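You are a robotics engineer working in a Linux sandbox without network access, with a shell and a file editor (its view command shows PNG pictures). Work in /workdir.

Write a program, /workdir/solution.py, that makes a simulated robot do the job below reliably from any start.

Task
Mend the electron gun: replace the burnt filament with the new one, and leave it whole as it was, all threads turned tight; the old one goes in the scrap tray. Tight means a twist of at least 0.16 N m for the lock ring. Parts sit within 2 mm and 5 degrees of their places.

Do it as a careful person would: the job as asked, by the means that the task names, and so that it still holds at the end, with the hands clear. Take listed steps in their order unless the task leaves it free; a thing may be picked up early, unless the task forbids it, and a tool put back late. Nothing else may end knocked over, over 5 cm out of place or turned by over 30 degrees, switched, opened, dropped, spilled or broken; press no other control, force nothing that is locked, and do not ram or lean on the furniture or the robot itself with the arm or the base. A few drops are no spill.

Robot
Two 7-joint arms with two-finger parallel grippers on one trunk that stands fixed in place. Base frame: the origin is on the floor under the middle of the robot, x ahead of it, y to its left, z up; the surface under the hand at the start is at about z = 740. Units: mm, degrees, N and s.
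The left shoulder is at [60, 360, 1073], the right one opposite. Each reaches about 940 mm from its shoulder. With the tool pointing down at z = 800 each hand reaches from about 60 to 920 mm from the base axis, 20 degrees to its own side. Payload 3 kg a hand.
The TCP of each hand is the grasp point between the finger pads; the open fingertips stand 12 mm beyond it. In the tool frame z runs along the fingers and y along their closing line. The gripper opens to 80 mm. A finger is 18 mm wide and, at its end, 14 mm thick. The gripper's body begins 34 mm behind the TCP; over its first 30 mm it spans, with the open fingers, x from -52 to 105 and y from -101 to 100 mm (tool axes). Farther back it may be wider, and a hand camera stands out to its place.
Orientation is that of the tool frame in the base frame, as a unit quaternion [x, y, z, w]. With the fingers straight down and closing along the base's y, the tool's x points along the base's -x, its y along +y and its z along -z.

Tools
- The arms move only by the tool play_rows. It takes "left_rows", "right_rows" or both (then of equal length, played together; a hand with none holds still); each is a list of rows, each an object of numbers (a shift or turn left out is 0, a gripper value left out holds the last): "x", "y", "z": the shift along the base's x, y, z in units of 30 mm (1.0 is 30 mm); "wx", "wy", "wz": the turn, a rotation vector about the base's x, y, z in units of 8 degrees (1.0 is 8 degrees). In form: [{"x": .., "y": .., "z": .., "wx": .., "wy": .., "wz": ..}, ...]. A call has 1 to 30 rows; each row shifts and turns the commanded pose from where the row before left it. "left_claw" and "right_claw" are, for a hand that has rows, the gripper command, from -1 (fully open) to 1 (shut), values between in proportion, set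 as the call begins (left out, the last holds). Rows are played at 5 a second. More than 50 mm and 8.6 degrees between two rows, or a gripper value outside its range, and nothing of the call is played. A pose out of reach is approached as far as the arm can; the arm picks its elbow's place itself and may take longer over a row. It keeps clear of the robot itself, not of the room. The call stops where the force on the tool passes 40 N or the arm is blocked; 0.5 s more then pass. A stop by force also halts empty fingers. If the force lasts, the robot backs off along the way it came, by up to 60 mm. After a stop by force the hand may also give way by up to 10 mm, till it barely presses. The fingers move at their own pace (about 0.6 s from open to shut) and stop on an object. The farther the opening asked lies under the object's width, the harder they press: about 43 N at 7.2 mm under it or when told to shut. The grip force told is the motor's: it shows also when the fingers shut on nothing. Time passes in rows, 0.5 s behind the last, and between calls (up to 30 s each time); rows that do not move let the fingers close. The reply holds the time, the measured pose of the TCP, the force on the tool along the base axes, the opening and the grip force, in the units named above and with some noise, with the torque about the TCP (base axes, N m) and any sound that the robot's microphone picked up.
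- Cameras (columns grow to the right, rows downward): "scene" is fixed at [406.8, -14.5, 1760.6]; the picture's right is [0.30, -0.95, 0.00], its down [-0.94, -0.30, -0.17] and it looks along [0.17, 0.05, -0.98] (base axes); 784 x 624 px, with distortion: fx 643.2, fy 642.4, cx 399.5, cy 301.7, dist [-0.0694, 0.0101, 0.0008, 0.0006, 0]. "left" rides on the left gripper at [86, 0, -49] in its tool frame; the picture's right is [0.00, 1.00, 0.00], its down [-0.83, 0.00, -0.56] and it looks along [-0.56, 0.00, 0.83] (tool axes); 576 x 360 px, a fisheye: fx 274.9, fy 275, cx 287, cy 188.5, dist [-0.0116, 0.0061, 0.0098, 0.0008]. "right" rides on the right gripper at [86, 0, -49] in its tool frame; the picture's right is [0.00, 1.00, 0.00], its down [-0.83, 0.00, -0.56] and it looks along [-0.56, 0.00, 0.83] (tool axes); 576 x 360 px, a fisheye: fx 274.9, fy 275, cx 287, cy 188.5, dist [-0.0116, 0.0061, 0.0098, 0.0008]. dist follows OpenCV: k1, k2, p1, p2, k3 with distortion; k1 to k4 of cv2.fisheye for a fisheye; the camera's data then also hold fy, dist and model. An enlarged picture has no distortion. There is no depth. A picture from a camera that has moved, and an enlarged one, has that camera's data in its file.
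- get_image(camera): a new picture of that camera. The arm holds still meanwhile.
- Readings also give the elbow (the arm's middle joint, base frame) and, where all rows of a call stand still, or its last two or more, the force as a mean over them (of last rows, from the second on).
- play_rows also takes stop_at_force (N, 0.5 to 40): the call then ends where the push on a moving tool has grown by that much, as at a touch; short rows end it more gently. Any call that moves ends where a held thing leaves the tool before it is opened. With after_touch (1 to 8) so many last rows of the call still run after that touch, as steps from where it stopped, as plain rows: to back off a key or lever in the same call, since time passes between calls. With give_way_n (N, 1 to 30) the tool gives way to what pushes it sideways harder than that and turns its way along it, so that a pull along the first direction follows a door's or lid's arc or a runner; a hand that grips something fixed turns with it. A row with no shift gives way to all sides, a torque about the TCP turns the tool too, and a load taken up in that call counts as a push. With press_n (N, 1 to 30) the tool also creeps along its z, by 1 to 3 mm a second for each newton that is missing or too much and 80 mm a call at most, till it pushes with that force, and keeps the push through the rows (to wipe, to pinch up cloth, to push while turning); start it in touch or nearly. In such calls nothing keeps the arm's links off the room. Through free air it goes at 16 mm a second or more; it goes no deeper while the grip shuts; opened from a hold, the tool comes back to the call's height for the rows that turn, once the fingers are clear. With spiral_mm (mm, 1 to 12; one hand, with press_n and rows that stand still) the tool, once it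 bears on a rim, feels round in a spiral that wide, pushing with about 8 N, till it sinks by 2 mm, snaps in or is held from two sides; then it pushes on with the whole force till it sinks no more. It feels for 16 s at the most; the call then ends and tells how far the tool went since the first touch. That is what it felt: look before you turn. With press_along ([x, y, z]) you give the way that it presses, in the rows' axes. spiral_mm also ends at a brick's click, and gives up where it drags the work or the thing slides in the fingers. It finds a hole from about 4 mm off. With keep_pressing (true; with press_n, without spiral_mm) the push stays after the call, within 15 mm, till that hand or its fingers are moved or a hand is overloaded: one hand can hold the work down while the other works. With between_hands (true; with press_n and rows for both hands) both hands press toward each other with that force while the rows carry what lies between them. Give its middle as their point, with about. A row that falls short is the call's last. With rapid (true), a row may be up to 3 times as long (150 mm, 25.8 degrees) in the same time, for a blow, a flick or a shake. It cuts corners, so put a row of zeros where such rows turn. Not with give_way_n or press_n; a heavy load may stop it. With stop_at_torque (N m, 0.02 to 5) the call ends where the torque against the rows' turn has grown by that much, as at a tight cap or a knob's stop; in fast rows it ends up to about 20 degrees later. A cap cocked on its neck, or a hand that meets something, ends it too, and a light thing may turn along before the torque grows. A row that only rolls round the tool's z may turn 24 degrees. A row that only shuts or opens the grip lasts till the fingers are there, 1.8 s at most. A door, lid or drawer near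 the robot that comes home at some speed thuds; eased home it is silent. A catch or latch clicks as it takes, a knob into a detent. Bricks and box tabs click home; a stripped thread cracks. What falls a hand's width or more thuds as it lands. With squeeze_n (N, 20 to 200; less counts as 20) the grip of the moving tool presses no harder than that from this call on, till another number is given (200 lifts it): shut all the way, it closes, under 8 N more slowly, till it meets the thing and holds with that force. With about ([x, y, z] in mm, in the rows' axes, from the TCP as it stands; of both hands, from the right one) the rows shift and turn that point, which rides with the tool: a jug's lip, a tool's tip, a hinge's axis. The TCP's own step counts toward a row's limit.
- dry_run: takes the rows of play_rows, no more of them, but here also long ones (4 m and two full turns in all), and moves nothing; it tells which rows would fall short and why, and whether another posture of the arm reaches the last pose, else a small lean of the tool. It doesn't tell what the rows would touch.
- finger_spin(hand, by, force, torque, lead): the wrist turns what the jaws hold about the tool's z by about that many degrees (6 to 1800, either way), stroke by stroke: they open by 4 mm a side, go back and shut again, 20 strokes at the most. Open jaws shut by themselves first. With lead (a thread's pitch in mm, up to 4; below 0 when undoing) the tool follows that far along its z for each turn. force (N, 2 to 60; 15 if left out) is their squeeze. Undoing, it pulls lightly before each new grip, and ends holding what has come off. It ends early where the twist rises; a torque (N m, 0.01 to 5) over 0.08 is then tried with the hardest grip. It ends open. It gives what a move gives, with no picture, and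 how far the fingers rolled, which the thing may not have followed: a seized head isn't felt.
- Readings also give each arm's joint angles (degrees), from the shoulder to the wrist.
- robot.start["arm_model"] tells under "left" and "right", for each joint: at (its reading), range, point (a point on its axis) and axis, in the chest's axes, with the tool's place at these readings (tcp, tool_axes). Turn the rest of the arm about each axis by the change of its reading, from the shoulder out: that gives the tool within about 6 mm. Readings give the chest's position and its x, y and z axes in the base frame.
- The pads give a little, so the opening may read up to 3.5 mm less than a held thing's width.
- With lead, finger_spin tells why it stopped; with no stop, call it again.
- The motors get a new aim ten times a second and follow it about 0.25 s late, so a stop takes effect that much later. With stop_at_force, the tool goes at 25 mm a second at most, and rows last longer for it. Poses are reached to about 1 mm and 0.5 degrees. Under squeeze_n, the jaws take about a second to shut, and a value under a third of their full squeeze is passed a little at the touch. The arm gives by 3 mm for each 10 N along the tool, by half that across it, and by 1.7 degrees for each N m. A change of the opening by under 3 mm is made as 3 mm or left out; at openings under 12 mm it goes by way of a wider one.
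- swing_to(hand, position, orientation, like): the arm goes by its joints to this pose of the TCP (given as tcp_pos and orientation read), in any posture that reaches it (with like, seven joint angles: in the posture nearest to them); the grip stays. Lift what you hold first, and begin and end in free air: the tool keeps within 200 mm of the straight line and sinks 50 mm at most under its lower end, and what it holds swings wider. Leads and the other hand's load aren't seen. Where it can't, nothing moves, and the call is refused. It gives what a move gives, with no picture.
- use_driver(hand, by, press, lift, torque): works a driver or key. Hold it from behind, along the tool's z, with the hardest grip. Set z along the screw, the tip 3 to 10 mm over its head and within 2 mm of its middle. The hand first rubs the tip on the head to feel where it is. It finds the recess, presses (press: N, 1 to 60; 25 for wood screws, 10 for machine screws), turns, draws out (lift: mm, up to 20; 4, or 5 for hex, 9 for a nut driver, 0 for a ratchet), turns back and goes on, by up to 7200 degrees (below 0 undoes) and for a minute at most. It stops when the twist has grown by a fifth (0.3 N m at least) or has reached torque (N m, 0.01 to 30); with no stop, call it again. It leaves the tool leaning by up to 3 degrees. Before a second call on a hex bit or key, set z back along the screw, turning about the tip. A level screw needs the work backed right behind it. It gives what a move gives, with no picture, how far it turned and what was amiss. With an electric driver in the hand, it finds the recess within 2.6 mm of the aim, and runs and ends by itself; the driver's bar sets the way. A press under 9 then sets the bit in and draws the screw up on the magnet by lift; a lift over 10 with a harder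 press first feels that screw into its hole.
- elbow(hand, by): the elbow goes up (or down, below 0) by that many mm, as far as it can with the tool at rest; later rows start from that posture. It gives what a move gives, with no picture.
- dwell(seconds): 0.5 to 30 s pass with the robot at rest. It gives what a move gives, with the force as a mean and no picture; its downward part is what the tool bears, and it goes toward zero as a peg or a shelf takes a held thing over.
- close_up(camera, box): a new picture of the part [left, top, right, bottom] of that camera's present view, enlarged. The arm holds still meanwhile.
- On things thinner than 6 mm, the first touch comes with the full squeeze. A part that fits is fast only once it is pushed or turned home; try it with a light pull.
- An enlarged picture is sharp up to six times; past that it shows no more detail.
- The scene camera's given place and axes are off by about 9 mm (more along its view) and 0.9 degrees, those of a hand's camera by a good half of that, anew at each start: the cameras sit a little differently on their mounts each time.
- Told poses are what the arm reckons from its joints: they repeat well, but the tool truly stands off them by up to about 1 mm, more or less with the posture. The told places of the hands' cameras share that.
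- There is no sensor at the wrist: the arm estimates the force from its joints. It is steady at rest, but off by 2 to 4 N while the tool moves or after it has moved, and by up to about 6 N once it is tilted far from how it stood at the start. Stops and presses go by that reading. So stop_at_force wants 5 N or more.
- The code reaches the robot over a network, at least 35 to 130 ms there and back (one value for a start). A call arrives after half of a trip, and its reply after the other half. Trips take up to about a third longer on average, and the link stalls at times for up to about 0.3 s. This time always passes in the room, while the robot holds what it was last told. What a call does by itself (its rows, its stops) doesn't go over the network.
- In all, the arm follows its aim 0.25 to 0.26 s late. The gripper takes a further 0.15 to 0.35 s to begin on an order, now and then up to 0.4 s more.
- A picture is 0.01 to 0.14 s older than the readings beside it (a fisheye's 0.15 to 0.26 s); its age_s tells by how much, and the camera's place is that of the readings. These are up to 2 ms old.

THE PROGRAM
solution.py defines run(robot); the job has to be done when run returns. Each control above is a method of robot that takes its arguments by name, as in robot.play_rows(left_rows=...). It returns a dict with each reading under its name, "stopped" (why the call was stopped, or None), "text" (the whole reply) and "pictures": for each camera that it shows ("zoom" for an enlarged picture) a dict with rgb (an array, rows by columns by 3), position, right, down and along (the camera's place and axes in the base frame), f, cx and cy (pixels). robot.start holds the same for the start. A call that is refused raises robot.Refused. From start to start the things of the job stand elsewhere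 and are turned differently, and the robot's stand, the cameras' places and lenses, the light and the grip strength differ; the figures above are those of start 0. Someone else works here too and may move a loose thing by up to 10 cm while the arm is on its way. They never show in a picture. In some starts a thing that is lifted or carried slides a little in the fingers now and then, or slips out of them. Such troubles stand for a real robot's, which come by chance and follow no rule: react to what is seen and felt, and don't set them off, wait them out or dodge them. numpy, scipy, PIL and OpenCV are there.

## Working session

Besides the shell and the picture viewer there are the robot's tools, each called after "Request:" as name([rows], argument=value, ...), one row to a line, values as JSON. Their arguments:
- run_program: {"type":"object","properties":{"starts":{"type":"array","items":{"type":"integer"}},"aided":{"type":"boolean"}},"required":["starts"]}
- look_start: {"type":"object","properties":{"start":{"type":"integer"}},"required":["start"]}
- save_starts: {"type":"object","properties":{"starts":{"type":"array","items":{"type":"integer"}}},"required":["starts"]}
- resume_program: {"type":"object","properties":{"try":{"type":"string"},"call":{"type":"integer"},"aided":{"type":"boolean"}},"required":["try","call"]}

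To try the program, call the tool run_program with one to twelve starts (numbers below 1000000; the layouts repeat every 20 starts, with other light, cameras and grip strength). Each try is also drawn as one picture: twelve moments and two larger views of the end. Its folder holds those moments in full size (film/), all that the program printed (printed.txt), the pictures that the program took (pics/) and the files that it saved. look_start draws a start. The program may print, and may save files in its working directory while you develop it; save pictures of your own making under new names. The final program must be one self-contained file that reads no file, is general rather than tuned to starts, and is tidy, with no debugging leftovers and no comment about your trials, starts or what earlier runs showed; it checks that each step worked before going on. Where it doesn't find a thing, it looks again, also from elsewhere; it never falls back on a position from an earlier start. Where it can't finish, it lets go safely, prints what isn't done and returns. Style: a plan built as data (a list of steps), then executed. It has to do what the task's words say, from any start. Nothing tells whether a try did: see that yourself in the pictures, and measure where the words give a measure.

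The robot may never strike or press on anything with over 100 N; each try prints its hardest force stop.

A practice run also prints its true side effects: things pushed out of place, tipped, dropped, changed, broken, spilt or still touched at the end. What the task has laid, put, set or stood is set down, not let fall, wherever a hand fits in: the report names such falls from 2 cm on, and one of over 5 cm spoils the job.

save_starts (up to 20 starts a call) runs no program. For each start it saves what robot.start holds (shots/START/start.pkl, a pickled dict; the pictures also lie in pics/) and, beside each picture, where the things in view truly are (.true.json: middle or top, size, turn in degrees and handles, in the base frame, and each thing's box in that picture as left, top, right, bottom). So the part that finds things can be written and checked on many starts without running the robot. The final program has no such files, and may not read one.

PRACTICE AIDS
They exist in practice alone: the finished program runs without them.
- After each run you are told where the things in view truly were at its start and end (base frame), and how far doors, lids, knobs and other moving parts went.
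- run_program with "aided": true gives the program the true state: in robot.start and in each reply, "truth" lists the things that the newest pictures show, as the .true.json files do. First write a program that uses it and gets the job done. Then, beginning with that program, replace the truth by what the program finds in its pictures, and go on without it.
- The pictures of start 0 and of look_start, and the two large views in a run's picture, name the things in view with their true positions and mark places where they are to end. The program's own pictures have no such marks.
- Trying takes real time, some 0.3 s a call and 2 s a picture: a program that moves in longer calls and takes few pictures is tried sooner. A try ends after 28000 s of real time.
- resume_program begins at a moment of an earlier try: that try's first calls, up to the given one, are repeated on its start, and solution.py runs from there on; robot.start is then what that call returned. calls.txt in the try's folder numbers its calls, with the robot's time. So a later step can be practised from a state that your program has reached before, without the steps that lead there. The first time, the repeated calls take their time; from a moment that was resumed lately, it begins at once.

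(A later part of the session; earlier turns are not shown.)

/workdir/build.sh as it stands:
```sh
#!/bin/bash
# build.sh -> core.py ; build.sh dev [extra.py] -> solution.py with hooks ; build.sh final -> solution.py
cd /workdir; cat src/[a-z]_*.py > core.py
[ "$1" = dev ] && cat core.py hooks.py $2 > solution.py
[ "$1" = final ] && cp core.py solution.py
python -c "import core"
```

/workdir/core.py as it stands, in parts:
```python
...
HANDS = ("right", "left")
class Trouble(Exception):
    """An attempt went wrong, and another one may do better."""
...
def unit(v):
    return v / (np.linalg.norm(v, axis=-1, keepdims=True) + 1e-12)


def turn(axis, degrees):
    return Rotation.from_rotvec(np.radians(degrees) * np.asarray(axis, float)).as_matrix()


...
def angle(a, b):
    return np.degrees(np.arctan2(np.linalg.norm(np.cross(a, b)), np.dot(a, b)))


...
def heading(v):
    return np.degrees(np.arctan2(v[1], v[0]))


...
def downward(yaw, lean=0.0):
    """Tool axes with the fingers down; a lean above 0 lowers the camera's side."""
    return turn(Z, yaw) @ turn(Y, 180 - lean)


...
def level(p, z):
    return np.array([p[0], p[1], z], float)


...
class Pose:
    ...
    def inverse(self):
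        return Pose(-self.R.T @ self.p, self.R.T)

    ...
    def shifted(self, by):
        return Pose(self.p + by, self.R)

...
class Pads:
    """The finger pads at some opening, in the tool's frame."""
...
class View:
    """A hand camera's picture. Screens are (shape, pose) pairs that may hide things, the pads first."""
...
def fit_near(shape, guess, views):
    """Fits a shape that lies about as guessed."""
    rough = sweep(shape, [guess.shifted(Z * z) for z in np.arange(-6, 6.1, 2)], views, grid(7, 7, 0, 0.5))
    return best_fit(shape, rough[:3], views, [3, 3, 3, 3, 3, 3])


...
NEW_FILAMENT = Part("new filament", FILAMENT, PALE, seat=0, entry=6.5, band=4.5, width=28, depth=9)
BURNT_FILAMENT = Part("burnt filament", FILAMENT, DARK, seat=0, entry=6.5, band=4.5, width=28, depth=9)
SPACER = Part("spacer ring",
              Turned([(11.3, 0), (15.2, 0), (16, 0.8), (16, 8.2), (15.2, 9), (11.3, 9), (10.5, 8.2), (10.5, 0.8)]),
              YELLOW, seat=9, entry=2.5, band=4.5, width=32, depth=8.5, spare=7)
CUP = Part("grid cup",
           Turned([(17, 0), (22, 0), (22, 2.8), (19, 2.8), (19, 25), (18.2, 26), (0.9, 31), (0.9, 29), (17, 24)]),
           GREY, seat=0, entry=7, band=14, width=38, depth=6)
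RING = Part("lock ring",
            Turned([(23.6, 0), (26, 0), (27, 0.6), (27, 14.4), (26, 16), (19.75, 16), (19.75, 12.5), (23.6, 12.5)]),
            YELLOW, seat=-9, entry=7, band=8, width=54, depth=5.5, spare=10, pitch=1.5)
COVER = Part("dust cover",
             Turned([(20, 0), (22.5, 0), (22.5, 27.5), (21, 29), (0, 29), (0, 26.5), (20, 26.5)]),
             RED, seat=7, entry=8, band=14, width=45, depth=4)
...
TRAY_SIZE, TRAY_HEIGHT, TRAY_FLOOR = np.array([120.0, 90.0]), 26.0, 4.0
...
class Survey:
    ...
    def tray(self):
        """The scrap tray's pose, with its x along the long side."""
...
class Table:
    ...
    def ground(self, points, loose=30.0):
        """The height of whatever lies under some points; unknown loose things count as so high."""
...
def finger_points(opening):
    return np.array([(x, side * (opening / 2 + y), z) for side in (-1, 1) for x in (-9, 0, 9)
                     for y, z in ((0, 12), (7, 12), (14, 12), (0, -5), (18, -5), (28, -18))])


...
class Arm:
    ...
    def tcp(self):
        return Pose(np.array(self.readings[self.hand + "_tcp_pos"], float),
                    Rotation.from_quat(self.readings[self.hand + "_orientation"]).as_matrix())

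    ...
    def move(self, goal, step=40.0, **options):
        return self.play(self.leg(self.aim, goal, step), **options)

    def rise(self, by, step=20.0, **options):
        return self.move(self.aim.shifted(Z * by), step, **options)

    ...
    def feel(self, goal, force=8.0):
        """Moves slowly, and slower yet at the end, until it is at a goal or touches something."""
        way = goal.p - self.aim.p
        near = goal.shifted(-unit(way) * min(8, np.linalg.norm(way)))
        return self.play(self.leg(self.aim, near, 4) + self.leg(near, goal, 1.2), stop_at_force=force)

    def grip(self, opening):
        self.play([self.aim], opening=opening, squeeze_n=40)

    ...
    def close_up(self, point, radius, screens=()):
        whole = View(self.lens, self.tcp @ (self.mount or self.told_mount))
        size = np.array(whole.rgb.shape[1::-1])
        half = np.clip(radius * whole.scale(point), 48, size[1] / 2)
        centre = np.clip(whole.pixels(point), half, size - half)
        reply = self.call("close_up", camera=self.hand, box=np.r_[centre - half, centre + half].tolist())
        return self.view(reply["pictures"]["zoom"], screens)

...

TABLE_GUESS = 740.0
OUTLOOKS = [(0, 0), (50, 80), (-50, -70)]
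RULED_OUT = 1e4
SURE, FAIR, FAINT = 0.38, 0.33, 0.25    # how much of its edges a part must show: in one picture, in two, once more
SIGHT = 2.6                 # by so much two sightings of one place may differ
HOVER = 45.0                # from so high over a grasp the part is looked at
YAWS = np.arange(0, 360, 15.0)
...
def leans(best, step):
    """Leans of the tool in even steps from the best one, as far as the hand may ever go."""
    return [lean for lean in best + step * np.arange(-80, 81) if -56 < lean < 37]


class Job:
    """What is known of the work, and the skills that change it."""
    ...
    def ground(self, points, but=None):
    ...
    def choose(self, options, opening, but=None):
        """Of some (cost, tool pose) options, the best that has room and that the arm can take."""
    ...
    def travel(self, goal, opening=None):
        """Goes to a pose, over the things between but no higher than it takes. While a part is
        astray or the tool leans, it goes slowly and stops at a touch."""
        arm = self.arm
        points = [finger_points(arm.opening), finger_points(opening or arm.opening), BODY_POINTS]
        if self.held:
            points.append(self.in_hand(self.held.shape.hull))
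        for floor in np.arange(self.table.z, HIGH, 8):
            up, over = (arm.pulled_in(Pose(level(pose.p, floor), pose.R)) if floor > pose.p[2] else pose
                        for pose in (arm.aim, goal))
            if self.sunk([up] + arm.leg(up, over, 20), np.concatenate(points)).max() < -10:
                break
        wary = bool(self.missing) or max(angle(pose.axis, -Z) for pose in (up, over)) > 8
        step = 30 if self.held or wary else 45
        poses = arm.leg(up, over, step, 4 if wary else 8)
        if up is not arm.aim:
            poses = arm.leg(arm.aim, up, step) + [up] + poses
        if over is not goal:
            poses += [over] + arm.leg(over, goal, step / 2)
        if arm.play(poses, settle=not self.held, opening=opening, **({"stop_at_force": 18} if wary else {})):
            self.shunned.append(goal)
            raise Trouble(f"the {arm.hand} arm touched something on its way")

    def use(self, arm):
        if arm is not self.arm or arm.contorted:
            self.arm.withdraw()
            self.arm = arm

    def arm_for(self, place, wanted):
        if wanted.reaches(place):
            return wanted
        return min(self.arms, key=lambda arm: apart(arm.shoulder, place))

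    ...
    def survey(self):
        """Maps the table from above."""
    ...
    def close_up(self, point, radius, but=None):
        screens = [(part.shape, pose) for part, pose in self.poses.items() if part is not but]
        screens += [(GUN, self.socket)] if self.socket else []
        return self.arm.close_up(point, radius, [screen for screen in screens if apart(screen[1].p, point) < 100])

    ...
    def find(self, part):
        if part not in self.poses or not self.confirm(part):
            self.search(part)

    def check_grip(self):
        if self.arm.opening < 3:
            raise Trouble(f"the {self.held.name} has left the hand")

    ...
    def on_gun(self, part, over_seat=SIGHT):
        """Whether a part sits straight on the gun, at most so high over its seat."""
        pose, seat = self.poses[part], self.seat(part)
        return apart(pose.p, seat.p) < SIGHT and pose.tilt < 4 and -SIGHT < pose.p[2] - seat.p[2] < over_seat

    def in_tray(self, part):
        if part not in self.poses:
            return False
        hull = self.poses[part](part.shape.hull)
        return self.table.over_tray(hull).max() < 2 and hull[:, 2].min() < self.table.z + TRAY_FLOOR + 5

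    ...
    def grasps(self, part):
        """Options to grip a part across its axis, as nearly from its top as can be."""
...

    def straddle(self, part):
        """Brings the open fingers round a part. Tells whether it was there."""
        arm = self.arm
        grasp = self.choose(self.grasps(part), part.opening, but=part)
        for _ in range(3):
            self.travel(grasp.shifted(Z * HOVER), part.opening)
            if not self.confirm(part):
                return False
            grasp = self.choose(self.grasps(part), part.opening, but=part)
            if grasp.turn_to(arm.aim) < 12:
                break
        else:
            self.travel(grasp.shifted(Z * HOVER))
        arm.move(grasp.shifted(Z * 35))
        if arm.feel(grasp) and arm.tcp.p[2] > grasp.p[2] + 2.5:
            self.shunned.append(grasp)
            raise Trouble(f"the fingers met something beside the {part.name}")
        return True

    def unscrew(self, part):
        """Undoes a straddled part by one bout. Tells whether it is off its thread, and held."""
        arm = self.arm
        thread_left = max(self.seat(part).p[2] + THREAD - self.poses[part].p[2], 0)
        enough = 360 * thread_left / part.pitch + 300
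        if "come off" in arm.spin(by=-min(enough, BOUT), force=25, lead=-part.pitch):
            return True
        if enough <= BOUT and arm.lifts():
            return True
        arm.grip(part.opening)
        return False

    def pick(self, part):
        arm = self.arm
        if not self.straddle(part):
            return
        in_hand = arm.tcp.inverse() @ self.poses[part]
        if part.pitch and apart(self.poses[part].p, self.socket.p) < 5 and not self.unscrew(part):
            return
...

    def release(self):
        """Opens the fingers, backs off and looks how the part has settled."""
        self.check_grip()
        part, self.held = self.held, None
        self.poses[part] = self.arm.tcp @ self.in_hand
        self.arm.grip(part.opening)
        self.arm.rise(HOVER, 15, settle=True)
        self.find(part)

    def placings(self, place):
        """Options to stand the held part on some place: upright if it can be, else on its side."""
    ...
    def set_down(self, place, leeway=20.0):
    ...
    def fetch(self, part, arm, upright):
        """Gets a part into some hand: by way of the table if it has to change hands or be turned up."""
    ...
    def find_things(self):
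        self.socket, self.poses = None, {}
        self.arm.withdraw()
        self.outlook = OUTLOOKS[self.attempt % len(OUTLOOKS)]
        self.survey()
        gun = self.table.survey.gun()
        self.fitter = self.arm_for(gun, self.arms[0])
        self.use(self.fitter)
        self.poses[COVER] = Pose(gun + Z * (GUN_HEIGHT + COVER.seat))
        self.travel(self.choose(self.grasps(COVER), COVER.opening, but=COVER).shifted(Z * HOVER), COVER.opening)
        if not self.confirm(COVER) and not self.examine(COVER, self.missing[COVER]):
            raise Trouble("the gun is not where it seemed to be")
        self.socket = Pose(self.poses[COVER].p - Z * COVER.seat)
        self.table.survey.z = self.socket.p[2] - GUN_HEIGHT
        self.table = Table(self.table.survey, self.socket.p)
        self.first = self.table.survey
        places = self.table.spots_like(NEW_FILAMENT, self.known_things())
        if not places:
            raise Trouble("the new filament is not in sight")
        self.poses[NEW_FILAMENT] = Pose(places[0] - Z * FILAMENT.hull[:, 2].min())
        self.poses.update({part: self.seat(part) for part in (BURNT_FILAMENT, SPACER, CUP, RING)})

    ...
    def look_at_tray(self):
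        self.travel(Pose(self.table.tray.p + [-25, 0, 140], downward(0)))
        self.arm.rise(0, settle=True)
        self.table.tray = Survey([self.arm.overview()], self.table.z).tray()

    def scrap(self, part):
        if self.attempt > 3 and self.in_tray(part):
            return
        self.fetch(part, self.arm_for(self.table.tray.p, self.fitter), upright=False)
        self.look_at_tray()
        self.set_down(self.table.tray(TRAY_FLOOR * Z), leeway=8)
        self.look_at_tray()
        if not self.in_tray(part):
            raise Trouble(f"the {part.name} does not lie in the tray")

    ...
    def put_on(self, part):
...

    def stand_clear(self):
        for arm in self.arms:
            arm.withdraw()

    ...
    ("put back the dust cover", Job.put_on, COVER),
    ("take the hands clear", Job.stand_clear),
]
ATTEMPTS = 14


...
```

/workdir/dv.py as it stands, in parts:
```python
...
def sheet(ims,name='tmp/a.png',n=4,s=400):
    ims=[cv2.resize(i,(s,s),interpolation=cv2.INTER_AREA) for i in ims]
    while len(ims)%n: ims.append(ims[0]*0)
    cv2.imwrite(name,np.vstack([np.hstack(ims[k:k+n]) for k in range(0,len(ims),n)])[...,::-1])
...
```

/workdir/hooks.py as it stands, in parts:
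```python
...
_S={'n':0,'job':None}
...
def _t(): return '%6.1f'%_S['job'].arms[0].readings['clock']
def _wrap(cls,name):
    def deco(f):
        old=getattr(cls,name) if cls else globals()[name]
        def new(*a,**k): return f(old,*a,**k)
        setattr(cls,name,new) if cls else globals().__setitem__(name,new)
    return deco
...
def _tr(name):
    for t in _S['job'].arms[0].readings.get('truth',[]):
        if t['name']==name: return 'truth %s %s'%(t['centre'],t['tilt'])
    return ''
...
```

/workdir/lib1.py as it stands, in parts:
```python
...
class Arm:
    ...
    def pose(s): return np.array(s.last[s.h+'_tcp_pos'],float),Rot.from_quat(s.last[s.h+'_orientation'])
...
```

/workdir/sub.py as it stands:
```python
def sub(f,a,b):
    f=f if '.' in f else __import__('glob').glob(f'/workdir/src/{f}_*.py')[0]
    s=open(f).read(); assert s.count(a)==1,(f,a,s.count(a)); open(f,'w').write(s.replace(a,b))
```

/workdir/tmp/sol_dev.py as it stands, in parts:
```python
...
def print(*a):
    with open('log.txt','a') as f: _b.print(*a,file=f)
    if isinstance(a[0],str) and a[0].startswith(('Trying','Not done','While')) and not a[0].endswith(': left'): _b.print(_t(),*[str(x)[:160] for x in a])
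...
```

```bash
cd /workdir; cat dv.py | head -30; cat > t31.py <<'EOF'
import glob,pickle,re,sys
from core import *
np.set_printoptions(precision=2,suppress=True)
def load(f):
    q,cam,tool,op,hand,poses=pickle.load(open(f,'rb')); q=dict(q); q['rgb']=cv2.imdecode(q['rgb'],1)[...,::-1].copy()
    return View(q,Pose(*cam),[(Pads(op),Pose(*tool))]),{k:Pose(*v) for k,v in poses.items()},hand
def offset(v,poses):
    c=fit_near(COVER.shape,poses['dust cover'],[v])
    v.screens.append((COVER.shape,c.pose))
    r=fit_near(RING.shape,poses['lock ring'],[v])
    d=c.pose.p-r.pose.p; s=c.pose.p-v.camera.p
    return d, d-s*(d[2]-16)/s[2], c,r
if __name__=='__main__':
  for d in sorted(glob.glob('runs/03[6-9]_start*')):
    v,poses,hand=load(sorted(glob.glob(d+'/w*.pkl'))[-1])
    raw,cor,c,r=offset(v,poses)
    print(d[5:],hand[0],'yaw %4.0f'%(heading(v.tool.R[:,1])-90),'raw',raw,'cor',cor[:2],'%.2f'%np.hypot(*cor[:2]),'share %.2f %.2f tilt %.1f %.1f'%(c.share,r.share,c.pose.tilt,r.pose.tilt))
EOF
python t31.py
```

```text
import pickle,glob,cv2,numpy as np
def load(f):
    if '*' in f: f=sorted(glob.glob(f))[0]
    p,r=pickle.load(open(f,'rb'))
    if p['rgb'].ndim<3: p['rgb']=cv2.imdecode(p['rgb'],1)[...,::-1].copy()
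    return p,r
def sheet(ims,name='tmp/a.png',n=4,s=400):
    ims=[cv2.resize(i,(s,s),interpolation=cv2.INTER_AREA) for i in ims]
    while len(ims)%n: ims.append(ims[0]*0)
    cv2.imwrite(name,np.vstack([np.hstack(ims[k:k+n]) for k in range(0,len(ims),n)])[...,::-1])
from core import *
MOUNT=Pose(np.array([86,0,-49.]),np.array([[0,1,0],[-.8275,0,-.5615],[-.5615,0,.8275]]).T)
def told(p): return Pose(np.array(p['position'],float),Rotation.from_matrix(np.array([p['right'],p['down'],p['along']]).T).as_matrix())
def draw(view,items,gamma=0.7,k=1,**which):
    im=(255*(view.rgb/255.)**gamma).astype('uint8'); im=cv2.resize(im,None,fx=k,fy=k,interpolation=cv2.INTER_CUBIC)
    for shape,pose in items:
        e=trace(shape,pose,view,**which)
        for u in e.pixels: cv2.circle(im,tuple(np.round(((u+.5)*k-.5)*16).astype(int)),12,(255,0,255),-1,cv2.LINE_AA,4)
    return im
np.set_printoptions(precision=2,suppress=True,linewidth=160)

_M={}
def mount(run,h='right'):
    if (run,h) not in _M:
        p,r=load(f'{run}/*fing30.pkl' if '010' in run else f'{run}/*{h}fing24.pkl'); _M[run,h]=fit_mount(View(p,MOUNT),r[h+'_gripper_width']).pose
    return _M[run,h]
def view(run,name,h='right'):
    p,r=load(f'{run}/*_{name}.pkl'); T=told(p)@MOUNT.inverse()
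    return View(p,T@mount(run,h),[(Pads(r[h+'_gripper_width']),T)]),T,{t['name']:t for t in r.get('truth',[])}
import json
036_start124 l yaw -135 raw [-0.08  0.37 14.92] cor [0.55 0.96] 1.10 share 0.75 0.53 tilt 0.2 0.6
036_start125 l yaw -150 raw [ 0.19 -0.86 14.85] cor [ 1.02 -0.38] 1.09 share 0.76 0.58 tilt 0.2 0.7
036_start126 r yaw   74 raw [ 0.77 -0.24 14.98] cor [ 0.54 -1.02] 1.16 share 0.69 0.56 tilt 0.2 0.6
036_start127 r yaw -240 raw [ 0.3   0.85 14.75] cor [ 0.75 -0.  ] 0.75 share 0.72 0.59 tilt 0.1 0.4
036_start128 r yaw  -15 raw [ 0.45  0.47 14.85] cor [-0.44  0.8 ] 0.91 share 0.72 0.52 tilt 0.3 0.6
036_start129 r yaw  -29 raw [ 0.79 -0.35 14.88] cor [-0.04  0.12] 0.13 share 0.75 0.55 tilt 0.3 0.9
036_start130 r yaw -195 raw [ 0.47 -0.16 14.7 ] cor [ 1.45 -0.41] 1.51 share 0.76 0.55 tilt 0.1 0.7
036_start131 r yaw   75 raw [ 0.98  0.6  14.91] cor [ 0.75 -0.25] 0.79 share 0.75 0.61 tilt 0.3 0.6
036_start132 r yaw  -31 raw [ 0.34 -0.71 14.78] cor [-0.5  -0.21] 0.54 share 0.75 0.55 tilt 0.3 0.3
036_start133 r yaw   -1 raw [ 0.71  0.55 14.7 ] cor [-0.27  0.57] 0.63 share 0.69 0.50 tilt 0.4 0.1
036_start134 r yaw   60 raw [ 0.03  0.41 14.75] cor [-0.46 -0.47] 0.66 share 0.76 0.59 tilt 0.1 0.6
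036_start135 r yaw -225 raw [-0.95  0.51 14.65] cor [-0.24 -0.21] 0.32 share 0.75 0.59 tilt 0.5 0.4
037_start136 l yaw  -90 raw [ 0.34 -0.75 14.65] cor [0.33 0.26] 0.42 share 0.79 0.58 tilt 0.2 0.8
037_start137 r yaw  -15 raw [ 0.69 -0.46 14.56] cor [-0.39 -0.18] 0.43 share 0.82 0.56 tilt 0.4 0.8
037_start138 r yaw   46 raw [ 0.31  0.33 14.86] cor [-0.27 -0.32] 0.42 share 0.67 0.60 tilt 0.3 0.5
037_start139 r yaw -255 raw [ 0.11  0.9  14.79] cor [ 0.33 -0.07] 0.34 share 0.80 0.64 tilt 0.0 0.4
037_start140 r yaw  -29 raw [ 1.05  0.4  14.8 ] cor [0.26 0.82] 0.86 share 0.83 0.59 tilt 0.3 0.5
037_start141 r yaw  -29 raw [-0.04 -0.13 14.82] cor [-0.92  0.32] 0.97 share 0.77 0.55 tilt 0.7 1.2
037_start142 r yaw   60 raw [-0.07 -0.1  14.72] cor [-0.57 -0.94] 1.10 share 0.78 0.61 tilt 0.3 0.7
037_start143 r yaw -239 raw [-0.44  0.68 14.64] cor [ 0.1 -0.2] 0.22 share 0.64 0.54 tilt 0.3 0.7
037_start144 l yaw  -90 raw [ 0.04 -1.38 14.67] cor [ 0.06 -0.33] 0.33 share 0.75 0.56 tilt 0.3 0.8
037_start145 l yaw  -90 raw [ 0.17 -0.85 14.88] cor [0.2 0. ] 0.20 share 0.74 0.58 tilt 0.3 0.8
037_start146 r yaw   -0 raw [ 1.3   0.2  14.73] cor [0.34 0.24] 0.41 share 0.66 0.58 tilt 0.3 0.6
037_start147 r yaw -240 raw [-0.37  1.09 14.73] cor [0.18 0.21] 0.27 share 0.80 0.64 tilt 0.2 0.4
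038_start5108 r yaw    1 raw [ 0.67  0.43 15.  ] cor [-0.13  0.42] 0.44 share 0.70 0.59 tilt 0.3 0.2
038_start5209 r yaw   45 raw [ 0.58  0.96 14.87] cor [-0.06  0.38] 0.38 share 0.75 0.61 tilt 0.3 0.7
038_start5310 r yaw -255 raw [ 0.11  1.11 14.76] cor [0.34 0.22] 0.41 share 0.78 0.59 tilt 0.1 0.5
038_start5411 r yaw   60 raw [ 0.26  0.6  14.75] cor [-0.29 -0.29] 0.41 share 0.71 0.56 tilt 0.6 1.1
038_start5512 r yaw -210 raw [-0.45  0.59 14.77] cor [0.35 0.17] 0.39 share 0.76 0.61 tilt 0.2 0.7
038_start5613 r yaw   -0 raw [ 0.91 -0.43 14.79] cor [-0.05 -0.45] 0.45 share 0.74 0.59 tilt 0.0 0.5
038_start5714 r yaw   60 raw [-0.29  0.04 14.82] cor [-0.67 -0.76] 1.01 share 0.75 0.59 tilt 0.2 0.6
038_start5815 r yaw -255 raw [-0.32  1.15 14.6 ] cor [-0.12  0.06] 0.14 share 0.72 0.59 tilt 0.2 0.4
038_start5916 l yaw -135 raw [ 0.29 -0.24 14.89] cor [0.9 0.4] 0.99 share 0.74 0.54 tilt 0.0 0.5
038_start6017 r yaw  -14 raw [ 0.33  0.2  14.71] cor [-0.66  0.51] 0.83 share 0.80 0.54 tilt 0.3 0.8
038_start6118 r yaw   45 raw [ 0.5   0.35 14.84] cor [-0.17 -0.27] 0.32 share 0.67 0.55 tilt 0.3 0.2
038_start6219 r yaw   60 raw [ 0.05  0.93 14.71] cor [-0.44  0.07] 0.45 share 0.75 0.61 tilt 0.1 0.4
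039_start70300 r yaw  -15 raw [ 1.53 -0.41 14.59] cor [ 0.48 -0.12] 0.49 share 0.81 0.56 tilt 0.2 0.7
039_start71401 r yaw -240 raw [-0.1   0.68 14.76] cor [ 0.34 -0.14] 0.36 share 0.68 0.58 tilt 0.1 0.6
039_start72502 r yaw  -15 raw [ 0.5   0.   14.85] cor [-0.39  0.23] 0.45 share 0.72 0.52 tilt 0.3 0.7
039_start73603 r yaw   61 raw [ 0.29  0.39 14.7 ] cor [-0.14 -0.42] 0.45 share 0.73 0.69 tilt 0.1 0.4
039_start74704 l yaw -135 raw [ 0.09 -0.44 14.9 ] cor [0.68 0.17] 0.70 share 0.70 0.52 tilt 0.4 0.5
039_start75805 l yaw -165 raw [-0.88 -0.18 14.62] cor [0.19 0.1 ] 0.21 share 0.72 0.56 tilt 0.2 0.5
039_start76906 r yaw    1 raw [ 0.69  0.43 14.79] cor [-0.23  0.4 ] 0.46 share 0.68 0.55 tilt 0.1 0.6
039_start78007 r yaw    1 raw [ 1.17  0.36 14.73] cor [0.16 0.4 ] 0.43 share 0.66 0.53 tilt 0.1 0.5
039_start79110 r yaw -225 raw [-0.68  0.45 14.8 ] cor [-0.09 -0.23] 0.24 share 0.78 0.64 tilt 0.1 0.7
039_start80211 r yaw   60 raw [-0.12  0.25 14.85] cor [-0.51 -0.52] 0.73 share 0.78 0.63 tilt 0.3 0.7
039_start81304 l yaw -149 raw [-0.27 -0.67 14.7 ] cor [ 0.53 -0.19] 0.56 share 0.75 0.61 tilt 0.0 0.6
039_start82405 l yaw -136 raw [-0.45 -0.39 14.92] cor [0.28 0.22] 0.36 share 0.70 0.54 tilt 0.4 0.6
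```

```bash
cd /workdir; cat > tmp/e.py <<'EOF'
from sub import sub
sub('g','''HOVER = 45.0 ''','''CENTRED = 1.1               # so near the gun's axis the cover is left, with a margin for the measure
HOVER = 45.0 ''')
sub('g','''    def in_tray(self, part):''','''    def off_centre(self, part, base):
        """How far a part stands aside of the one that bears it. One picture shows both, so its errors cancel."""
        view = self.close_up(self.poses[part](part.shape.middle), part.shape.size + 13, but=base)
        lower = fit_near(base.shape, self.poses[base], [view])
        del view.screens[1:]
        upper = fit_near(part.shape, self.poses[part], [view])
        if min(lower.share, upper.share) < FAIR:
            raise Trouble(f"the {part.name} and the {base.name} are not to be seen together")
        # Distances along the line of sight are the least sure; the known difference in height settles them.
        step, sight = upper.pose.p - lower.pose.p, upper.pose.p - view.camera.p
        return level(step - sight * (step[2] - part.seat + base.seat) / sight[2], 0)

    def in_tray(self, part):''')
sub('g','''    def straddle(self, part):''','''    def hover(self, part):
        self.travel(self.choose(self.grasps(part), part.opening, but=part).shifted(Z * HOVER), part.opening)

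    def straddle(self, part):''')
sub('g','''        self.travel(self.choose(self.grasps(COVER), COVER.opening, but=COVER).shifted(Z * HOVER), COVER.opening)
''','''        self.hover(COVER)
''')
sub('g','''    def release(self):
        """Opens the fingers, backs off and looks how the part has settled."""
        self.check_grip()
        part, self.held = self.held, None
        self.poses[part] = self.arm.tcp @ self.in_hand
        self.arm.grip(part.opening)
        self.arm.rise(HOVER, 15, settle=True)
        self.find(part)
''','''    def leave(self, part):
        """Opens the fingers, backs off and looks how a part has settled."""
        self.arm.grip(part.opening)
        self.arm.rise(HOVER, 15, settle=True)
        self.find(part)

    def release(self):
        self.check_grip()
        part, self.held = self.held, None
        self.poses[part] = self.arm.tcp @ self.in_hand
        self.leave(part)
''')
sub('g','''        self.arm.grip(part.opening)
        self.arm.rise(HOVER, 15, settle=True)
        self.find(part)
        if not self.on_gun(part):
            self.pick(part)''','''        self.leave(part)
        if not self.on_gun(part):
            self.pick(part)''')
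sub('g','''    def stand_clear(self):''','''    def centre(self, part, base):
        """Slides a part within its play to the middle of the one that bears it."""
        if self.held or part not in self.poses or not self.on_gun(part):
            self.put_on(part)
        self.use(self.fitter)
        self.hover(part)
        for _ in range(3):
            self.find(part)
            offset = self.off_centre(part, base)
            if np.linalg.norm(offset) < CENTRED:
                return
            if self.straddle(part):
                self.arm.grip(0)
                self.arm.feel(self.arm.aim.shifted(-offset))
                self.leave(part)
        raise Trouble(f"the {part.name} does not stay in the middle")

    def stand_clear(self):''')
sub('h','''    ("take the hands clear"''','''    ("centre the dust cover on the lock ring", Job.centre, COVER, RING),
    ("take the hands clear"''')
EOF
PYTHONPATH=. python tmp/e.py; cat >> hooks.py <<'EOF'
@_wrap(Job,'off_centre')
def _(old,s,*a):
    r=old(s,*a); print(_t(),'  off centre w%d'%_S['n'],r,_tr('dust cover')); return r
EOF
cat > inj2.py <<'EOF'
_rng=np.random.default_rng()
_bias=1.9*turn(Z,_rng.uniform(0,360))@X
@_wrap(Job,'seatings')
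def _(old,s,part):
    for c,t in old(s,part): yield c,(t.shifted(_bias) if part is COVER else t)
EOF
./build.sh dev inj2.py; awk 'length>120{print FILENAME": "FNR}' src/*.py
```

```text
(no output)
```

Request:
run_program(starts=[200,204,205,210,211,213,216,203], aided=true)

```text
start 200: the program ran to its end; ended at 636 s after 307 calls; force stops 0; side effects: none; picture: runs/043_start200/film.png
truly, at the start (base frame, mm): new filament middle [495.0, -60.0, 751.0], turned 58.0 degrees; dust cover middle [620.0, 100.0, 846.0], turned -90.0 degrees; lock ring middle [620.0, 100.0, 823.0], turned -90.0 degrees; gun scrap top [654.0, -195.0, 744.0], turned -81.0 degrees; scrap tray middle [654.0, -195.0, 753.0], turned -81.0 degrees; filament holder middle [567.0, -46.0, 747.0], turned -97.0 degrees
truly, at the end (base frame, mm): new filament middle [620.0, 100.0, 830.0], turned 90.0 degrees; dust cover middle [620.0, 100.0, 845.0], turned -90.0 degrees; lock ring middle [620.0, 100.0, 823.0], turned 164.0 degrees; burnt filament middle [657.0, -196.0, 757.0], turned 149.0 degrees; gun scrap top [654.0, -195.0, 744.0], turned -81.0 degrees

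start 204: the program ran to its end; ended at 711 s after 346 calls; force stops 0; side effects: none; picture: runs/043_start204/film.png
truly, at the start (base frame, mm): new filament middle [560.0, -47.0, 753.0], turned -161.0 degrees; dust cover middle [720.0, 100.0, 846.0], turned -90.0 degrees; lock ring middle [720.0, 100.0, 823.0], turned -90.0 degrees; gun scrap top [763.0, -189.0, 744.0], turned -57.0 degrees; scrap tray middle [763.0, -189.0, 753.0], turned -57.0 degrees
truly, at the end (base frame, mm): new filament middle [720.0, 100.0, 830.0], turned -90.0 degrees; dust cover middle [720.0, 100.0, 845.0], turned -100.0 degrees; lock ring middle [720.0, 100.0, 823.0], turned 156.0 degrees; burnt filament middle [766.0, -192.0, 757.0], turned -150.0 degrees; gun scrap top [763.0, -189.0, 744.0], turned -57.0 degrees
  46.6 Trying to take off the dust cover: stopped in row 6 (left hand): the held thing left the tool; the commanded pose is now the measured one
 443.0 Trying to put back the spacer ring: stopped in row 4 (left hand): the held thing left the tool; the commanded pose is now the measured one
 659.0 Trying to put back the dust cover: stopped in row 4 (left hand): the held thing left the tool; the commanded pose is now the measured one

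start 205: the program ran to its end; ended at 645 s after 333 calls; force stops 0; side effects: gun burnt was dropped, not set down; picture: runs/043_start205/film.png
truly, at the start (base frame, mm): new filament middle [663.0, -177.0, 753.0], turned 25.0 degrees; dust cover middle [670.0, 150.0, 846.0], turned -90.0 degrees; lock ring middle [670.0, 150.0, 823.0], turned -90.0 degrees; gun scrap top [706.0, 6.0, 744.0], turned -13.0 degrees; filament holder middle [562.0, 35.0, 747.0], turned -76.0 degrees
truly, at the end (base frame, mm): new filament middle [670.0, 150.0, 830.0], turned 90.0 degrees; dust cover middle [670.0, 150.0, 846.0], turned -90.0 degrees; lock ring middle [670.0, 150.0, 823.0], turned -52.0 degrees; burnt filament middle [684.0, 43.0, 754.0], turned 132.0 degrees; gun scrap top [703.0, -14.0, 744.0], turned 0.0 degrees
 245.7 Trying to put the burnt filament in the scrap tray: stopped in row 5 (left hand): the held thing left the tool; the commanded pose is now the measured one
 275.7 Trying to put the burnt filament in the scrap tray: the fingers met something beside the burnt filament
 293.1 Trying to put the burnt filament in the scrap tray: the fingers met something beside the burnt filament
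 310.8 Trying to put the burnt filament in the scrap tray: the fingers met something beside the burnt filament
 632.7 Trying to centre the dust cover on the lock ring: the dust cover does not stay in the middle

start 210: the program ran to its end; ended at 649 s after 337 calls; force stops 0; side effects: none; picture: runs/043_start210/film.png
truly, at the start (base frame, mm): new filament middle [605.0, -54.0, 751.0], turned 5.0 degrees; dust cover middle [720.0, 50.0, 846.0], turned -90.0 degrees; lock ring middle [720.0, 50.0, 823.0], turned -90.0 degrees; gun scrap top [841.0, -196.0, 744.0], turned -70.0 degrees; filament holder middle [648.0, -109.0, 747.0], turned -129.0 degrees; leaflet middle [950.0, 125.0, 873.0], turned -80.0 degrees
truly, at the end (base frame, mm): grid cup middle [720.0, 49.0, 840.0], turned -91.0 degrees; dust cover middle [721.0, 50.0, 846.0], turned -91.0 degrees; lock ring middle [720.0, 50.0, 823.0], turned -66.0 degrees; burnt filament middle [844.0, -198.0, 757.0], turned 149.0 degrees; gun scrap top [841.0, -196.0, 744.0], turned -70.0 degrees

start 211: the program ran to its end; ended at 555 s after 266 calls; force stops 0; side effects: none; picture: runs/043_start211/film.png
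truly, at the start (base frame, mm): new filament middle [689.0, -199.0, 753.0], turned -83.0 degrees; dust cover middle [670.0, 100.0, 846.0], turned -90.0 degrees; lock ring middle [670.0, 100.0, 823.0], turned -90.0 degrees; gun scrap top [793.0, -86.0, 744.0], turned -86.0 degrees; filament holder middle [603.0, -141.0, 747.0], turned -68.0 degrees; scrap tray middle [793.0, -86.0, 753.0], turned -86.0 degrees
truly, at the end (base frame, mm): new filament middle [670.0, 100.0, 830.0], turned -89.0 degrees; dust cover middle [670.0, 100.0, 845.0], turned -90.0 degrees; lock ring middle [670.0, 100.0, 823.0], turned -44.0 degrees; burnt filament middle [794.0, -86.0, 757.0], turned -147.0 degrees; gun scrap top [793.0, -85.0, 744.0], turned -86.0 degrees

start 213: the program ran to its end; ended at 709 s after 335 calls; force stops 0; side effects: none; picture: runs/043_start213/film.png
truly, at the start (base frame, mm): new filament middle [496.0, -149.0, 753.0], turned 104.0 degrees; dust cover middle [570.0, 0.0, 846.0], turned -90.0 degrees; lock ring middle [570.0, 0.0, 823.0], turned -90.0 degrees; gun scrap top [722.0, -254.0, 744.0], turned -92.0 degrees; leaflet middle [815.0, 35.0, 873.0], turned -88.0 degrees; filament holder middle [552.0, -191.0, 747.0], turned -88.0 degrees; scrap tray middle [722.0, -254.0, 753.0], turned -92.0 degrees
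truly, at the end (base frame, mm): grid cup middle [570.0, 0.0, 839.0], turned -90.0 degrees; dust cover middle [570.0, 0.0, 845.0], turned -38.0 degrees; lock ring middle [570.0, 0.0, 823.0], turned -101.0 degrees; burnt filament middle [724.0, -255.0, 757.0], turned 179.0 degrees; gun scrap top [722.0, -254.0, 744.0], turned -92.0 degrees
 525.0 Trying to put back the dust cover: stopped in row 7 (right hand): the held thing left the tool; the commanded pose is now the measured one

start 216: the program ran to its end; ended at 668 s after 345 calls; force stops 0; side effects: none; picture: runs/043_start216/film.png
truly, at the start (base frame, mm): new filament middle [631.0, 66.0, 753.0], turned -87.0 degrees; dust cover middle [620.0, 200.0, 846.0], turned -90.0 degrees; lock ring middle [620.0, 200.0, 823.0], turned -90.0 degrees; gun scrap top [765.0, -37.0, 744.0], turned -83.0 degrees; filament holder middle [562.0, -20.0, 747.0], turned -88.0 degrees; leaflet middle [858.0, 306.0, 873.0], turned -98.0 degrees; scrap tray middle [765.0, -37.0, 753.0], turned -83.0 degrees
truly, at the end (base frame, mm): new filament middle [620.0, 200.0, 830.0], turned -89.0 degrees; spacer ring middle [620.0, 200.0, 838.0], turned -110.0 degrees; grid cup middle [620.0, 200.0, 840.0], turned -89.0 degrees; dust cover middle [620.0, 200.0, 846.0], turned -87.0 degrees; lock ring middle [620.0, 200.0, 823.0], turned -24.0 degrees; burnt filament middle [767.0, -36.0, 757.0], turned -149.0 degrees; gun scrap top [765.0, -37.0, 744.0], turned -83.0 degrees
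 351.2 Trying to put back the spacer ring: stopped in row 10 (left hand): the held thing left the tool; the commanded pose is now the measured one

start 203: the program ran to its end; ended at 829 s after 384 calls; force stops 0; side effects: none; picture: runs/043_start203/film.png
truly, at the start (base frame, mm): new filament middle [527.0, -97.0, 753.0], turned 58.0 degrees; dust cover middle [570.0, 200.0, 846.0], turned -90.0 degrees; lock ring middle [570.0, 200.0, 823.0], turned -90.0 degrees; gun scrap top [634.0, 11.0, 744.0], turned -93.0 degrees; leaflet middle [765.0, 304.0, 873.0], turned -93.0 degrees; scrap tray middle [634.0, 11.0, 753.0], turned -93.0 degrees; filament holder middle [521.0, 18.0, 747.0], turned -70.0 degrees
truly, at the end (base frame, mm): grid cup middle [570.0, 200.0, 839.0], turned -87.0 degrees; dust cover middle [570.0, 200.0, 845.0], turned -90.0 degrees; lock ring middle [570.0, 200.0, 823.0], turned 75.0 degrees; burnt filament middle [636.0, 12.0, 757.0], turned 179.0 degrees; gun scrap top [634.0, 11.0, 744.0], turned -93.0 degrees
 225.8 Trying to take off the spacer ring: stopped in row 5 (right hand): the held thing left the tool; the commanded pose is now the measured one
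 637.8 Trying to put back the dust cover: stopped in row 6 (right hand): the held thing left the tool; the commanded pose is now the measured one
```

```bash
cd /workdir; for d in runs/043_start*; do echo -n "${d:14} "; grep "off centre" $d/log.txt | sed -E 's/.*w[0-9]+ \[ *([-0-9.]+) +([-0-9.]+).*truth \[([0-9]+).0, ([-0-9]+).0.*/(\1 \2|\3 \4)/' | tr '\n' ' '; echo; done; awk '$1>238 && $1<325' runs/043_start205/log.txt | cut -c1-200; python - <<'EOF'
import glob,pickle,cv2,numpy as np
from dv import sheet
ims=[]
for n in range(25,37):
    q=pickle.load(open('runs/043_start205/w%03d.pkl'%n,'rb'))[0]; im=cv2.imdecode(q['rgb'],1)[...,::-1].copy(); cv2.putText(im,str(n),(5,30),0,1,(255,0,0),2); ims.append(im)
sheet(ims,n=6,s=250)
EOF
```

```text
200 (-0.8 -1.|619 100) (0.1 -0.2|620 100) 
203 (0.3 -0.7|570 200) 
204 (0.4 0.1|720 100) 
205 (0.2 -1.5|670 148) (1.6 0.8|671 151) (0.7 -1.1|670 149) (0.2 -0.3|670 150) 
210 (0.1 -2.|720 48) (0.7 -0.6|721 50) 
211 (-1.4 0.|669 100) (0.2 0.|670 100) 
213 (-0.2 -0.2|570 0) 
216 (-0.6 -1.3|619 199) (1.5 -0.5|621 200) (0.1 -0.5|620 200) 
 238.8   feel left [670.1 150.3 837.1] yaw 59 lean 0  off [0.4 0.3 0.4] j7 69.9
 242.9   held w25 burnt filament True [-0.8  0.   9.8] askew 0.2 share 0.63 moved [-1.2  0.   0.4] w 26.6 spin -30
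 245.7     ! play_rows stopped in row 5 (left hand): the held thing left the tool; the comman [] [677.1  62.6 872.3] 0.0 [-1.6, -0.4, -0.5]
 260.3   saw w27 x2 burnt filament [684.1  42.6 753. ] tilt 90.3 share 0.49 spin -48 shade 0.23 truth [684.0, 43.0, 754.0] 90
 271.5   saw w28 x1 burnt filament [684.5  42.3 754. ] tilt 89.6 share 0.47 spin -48 shade 0.29 truth [684.0, 43.0, 754.0] 90
 275.7     ! play_rows stopped in row 9 (left hand): the force on the tool changed by as much [] [684.7  42.1 777.8] 42.0 [-0.1, -0.7, 2.4]
 275.7   feel left [684.4  42.2 765.7] yaw -138 lean -14 touch off [ 0.3 -0.1 12.1] j7 -84.2
 289.1   saw w29 x1 burnt filament [683.9  42.8 753. ] tilt 90.3 share 0.35 spin 132 shade 0.21 truth [684.0, 43.0, 754.0] 90
 293.1     ! play_rows stopped in row 8 (left hand): the force on the tool changed by as much [] [684.1  40.9 777.5] 42.1 [-2.2, 0.2, 2.4]
 293.1   feel left [683.1  42.  764.5] yaw 41 lean 20 touch off [ 1.  -1.1 13. ] j7 81.9
 306.6   saw w30 x1 burnt filament [684.3  42.3 753.6] tilt 89.6 share 0.46 spin 131 shade 0.28 truth [684.0, 43.0, 754.0] 90
 310.8     ! play_rows stopped in row 8 (left hand): the force on the tool changed by as much [] [683.8  41.  777. ] 42.0 [-0.9, 0.1, 2.2]
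 310.8   feel left [684.   42.  765.3] yaw -138 lean -16 touch off [-0.2 -1.  11.7] j7 -82.1
 323.4   socket w32 [670.5 150.5 823.5] spin 90.0 share 0.56
```

View /workdir/tmp/a.png

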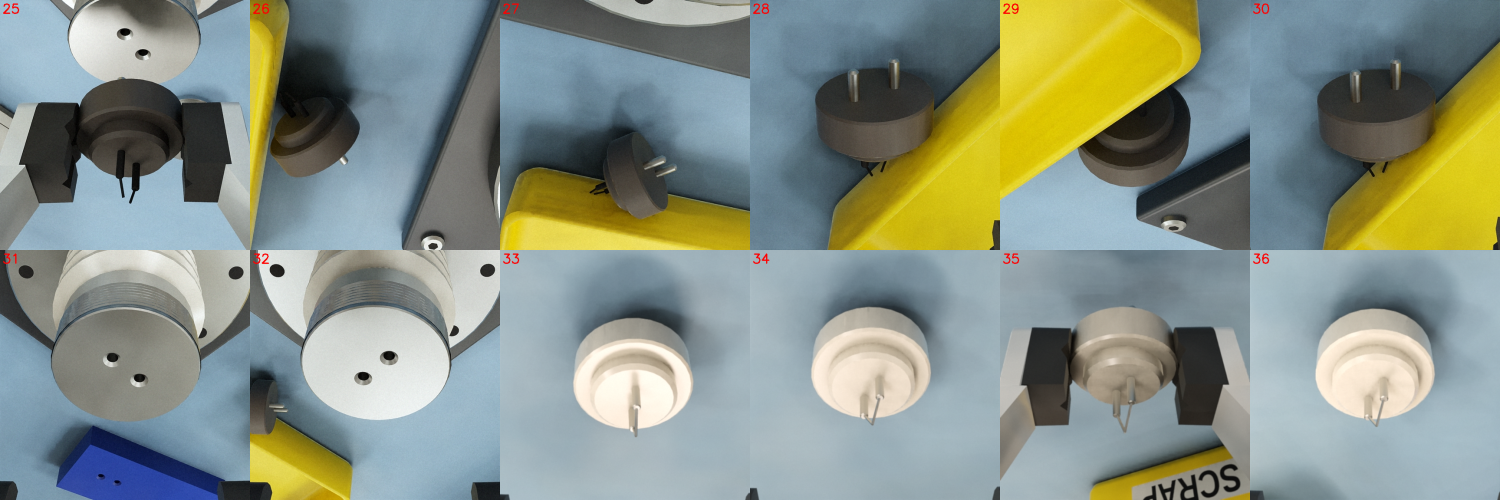

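```bash
cd /workdir; cat > tmp/e.py <<'EOF'
from sub import sub
sub('g','''            self.shunned.append(grasp)
            raise Trouble(f"the fingers met something beside the {part.name}")
        return True
''','''            self.shunned.append(grasp)
            self.survey()
            if abs(self.poses[part].tilt - 90) < 30:
                self.roll_clear(part)
            raise Trouble(f"the fingers met something beside the {part.name}")
        return True

    def roll_clear(self, part):
        """Rolls a part that lies on its side toward free ground, under the tips of the shut fingers."""
        pose = self.poses[part]
        top = level(pose(Z * part.band), pose(part.shape.body)[:, 2].max())
        self.use(self.arm_for(top, self.arm))
        way = min((side * unit(np.cross(Z, pose.axis)) for side in (1, -1)),
                  key=lambda way: self.ground(top + np.outer(np.arange(10, 50, 3), way), but=part).sum())
        rolls = [downward(heading(way) + yaw, lean) for yaw in (90, -90) for lean in leans(0, 8)]
        touch = self.choose([(angle(R[:, 2], -Z), Pose(top - 8 * way - 12 * R[:, 2], R)) for R in rolls], 0, but=part)
        self.travel(touch.shifted(Z * 15), opening=0)
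        if self.arm.feel(touch.shifted(-4 * Z), 5):
            self.arm.move(self.arm.aim.shifted(22 * way), 2, settle=True, stop_at_force=15)
            self.poses[part] = pose.shifted(11 * way)
        self.arm.rise(15, 3)
''')
sub('g','finger_points(opening or arm.opening)','finger_points(arm.opening if opening is None else opening)')
sub('g','''        if self.attempt > 3 and self.in_tray(part):
            return
        self.fetch(part, self.arm_for(self.table.tray.p, self.fitter), upright=False)
        self.look_at_tray()
        self.set_down(self.table.tray(TRAY_FLOOR * Z), leeway=8)
        self.look_at_tray()
''','''        # A part that has fallen into the tray is set down afresh, unless that has failed again and again.
        if self.attempt < ATTEMPTS // 2 or not self.in_tray(part):
            self.fetch(part, self.arm_for(self.table.tray.p, self.fitter), upright=False)
            self.look_at_tray()
            self.set_down(self.table.tray(TRAY_FLOOR * Z), leeway=8)
        self.look_at_tray()
''')
sub('h','ATTEMPTS = 14\n','')
sub('g','''TABLE_GUESS = 740.0
''','''ATTEMPTS = 14               # at each step
TABLE_GUESS = 740.0
''')
sub('g','''        self.hover(part)
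        for _ in range(3):
            self.find(part)
            offset = self.off_centre(part, base)
            if np.linalg.norm(offset) < CENTRED:
                return
            if self.straddle(part):
                self.arm.grip(0)
                self.arm.feel(self.arm.aim.shifted(-offset))
                self.leave(part)
        raise''','''        self.hover(part)
        self.find(part)
        for _ in range(4):
            offset = self.off_centre(part, base)
            if np.linalg.norm(offset) < CENTRED:
                return
            if not self.straddle(part):
                break
            arm, place = self.arm, self.poses[part].p
            in_hand = arm.tcp.inverse()(place) * [1, 0, 1]
            arm.grip(0)
            for _ in range(2):
                arm.feel(arm.aim.shifted(level(place - offset - arm.tcp(in_hand), 0)))
            self.leave(part)
        raise''')
EOF
PYTHONPATH=. python tmp/e.py; ls shots | head -30 | tr '\n' ' '; awk '$2>243 && $2<250' runs/043_start205/calls.txt
cat > inj3.py <<'EOF'
_init=Job.__init__
def _init2(s,r):
    st=dict(_pk.load(open('/workdir/shots/5/start.pkl','rb'))); st.update({k:v for k,v in r.start.items() if k!='pictures'})
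    st['pictures']={h:r.get_image(camera=h)['pictures'][h] for h in HANDS}; r.start=st; _init(s,r)
    for a in s.arms: a.easy_joints=np.array(_pk.load(open('/workdir/shots/5/start.pkl','rb'))[a.hand+'_joint angles'])
Job.__init__=_init2
def _restore(job):
    P=_pk.load(open('/workdir/runs/043_start205/w030.pkl','rb'))[5]
    job.arm=job.fitter=job.arms[1]; job.socket=Pose(np.array([670.3,150.3,823.5]))
    job.poses={p:Pose(*P[p.name]) for p in (COVER,RING,CUP,SPACER,NEW_FILAMENT,BURNT_FILAMENT)}
    job.survey(); job.first=job.table.survey
    job.table.tray=Pose(np.array([708,6,739.5]),turn(Z,-13))
PLAN=[('restore',_restore),PLAN[5],PLAN[-1]]
EOF
./build.sh dev inj3.py; awk 'length>120{print FILENAME": "FNR}' src/*.py
```

```text
0 1 10 11 12 13 14 15 16 17 18 19 2 3 4 5 6 7 8 9 113 245.7 s play_rows
114 246.5 s play_rows
115 247.7 s play_rows
```

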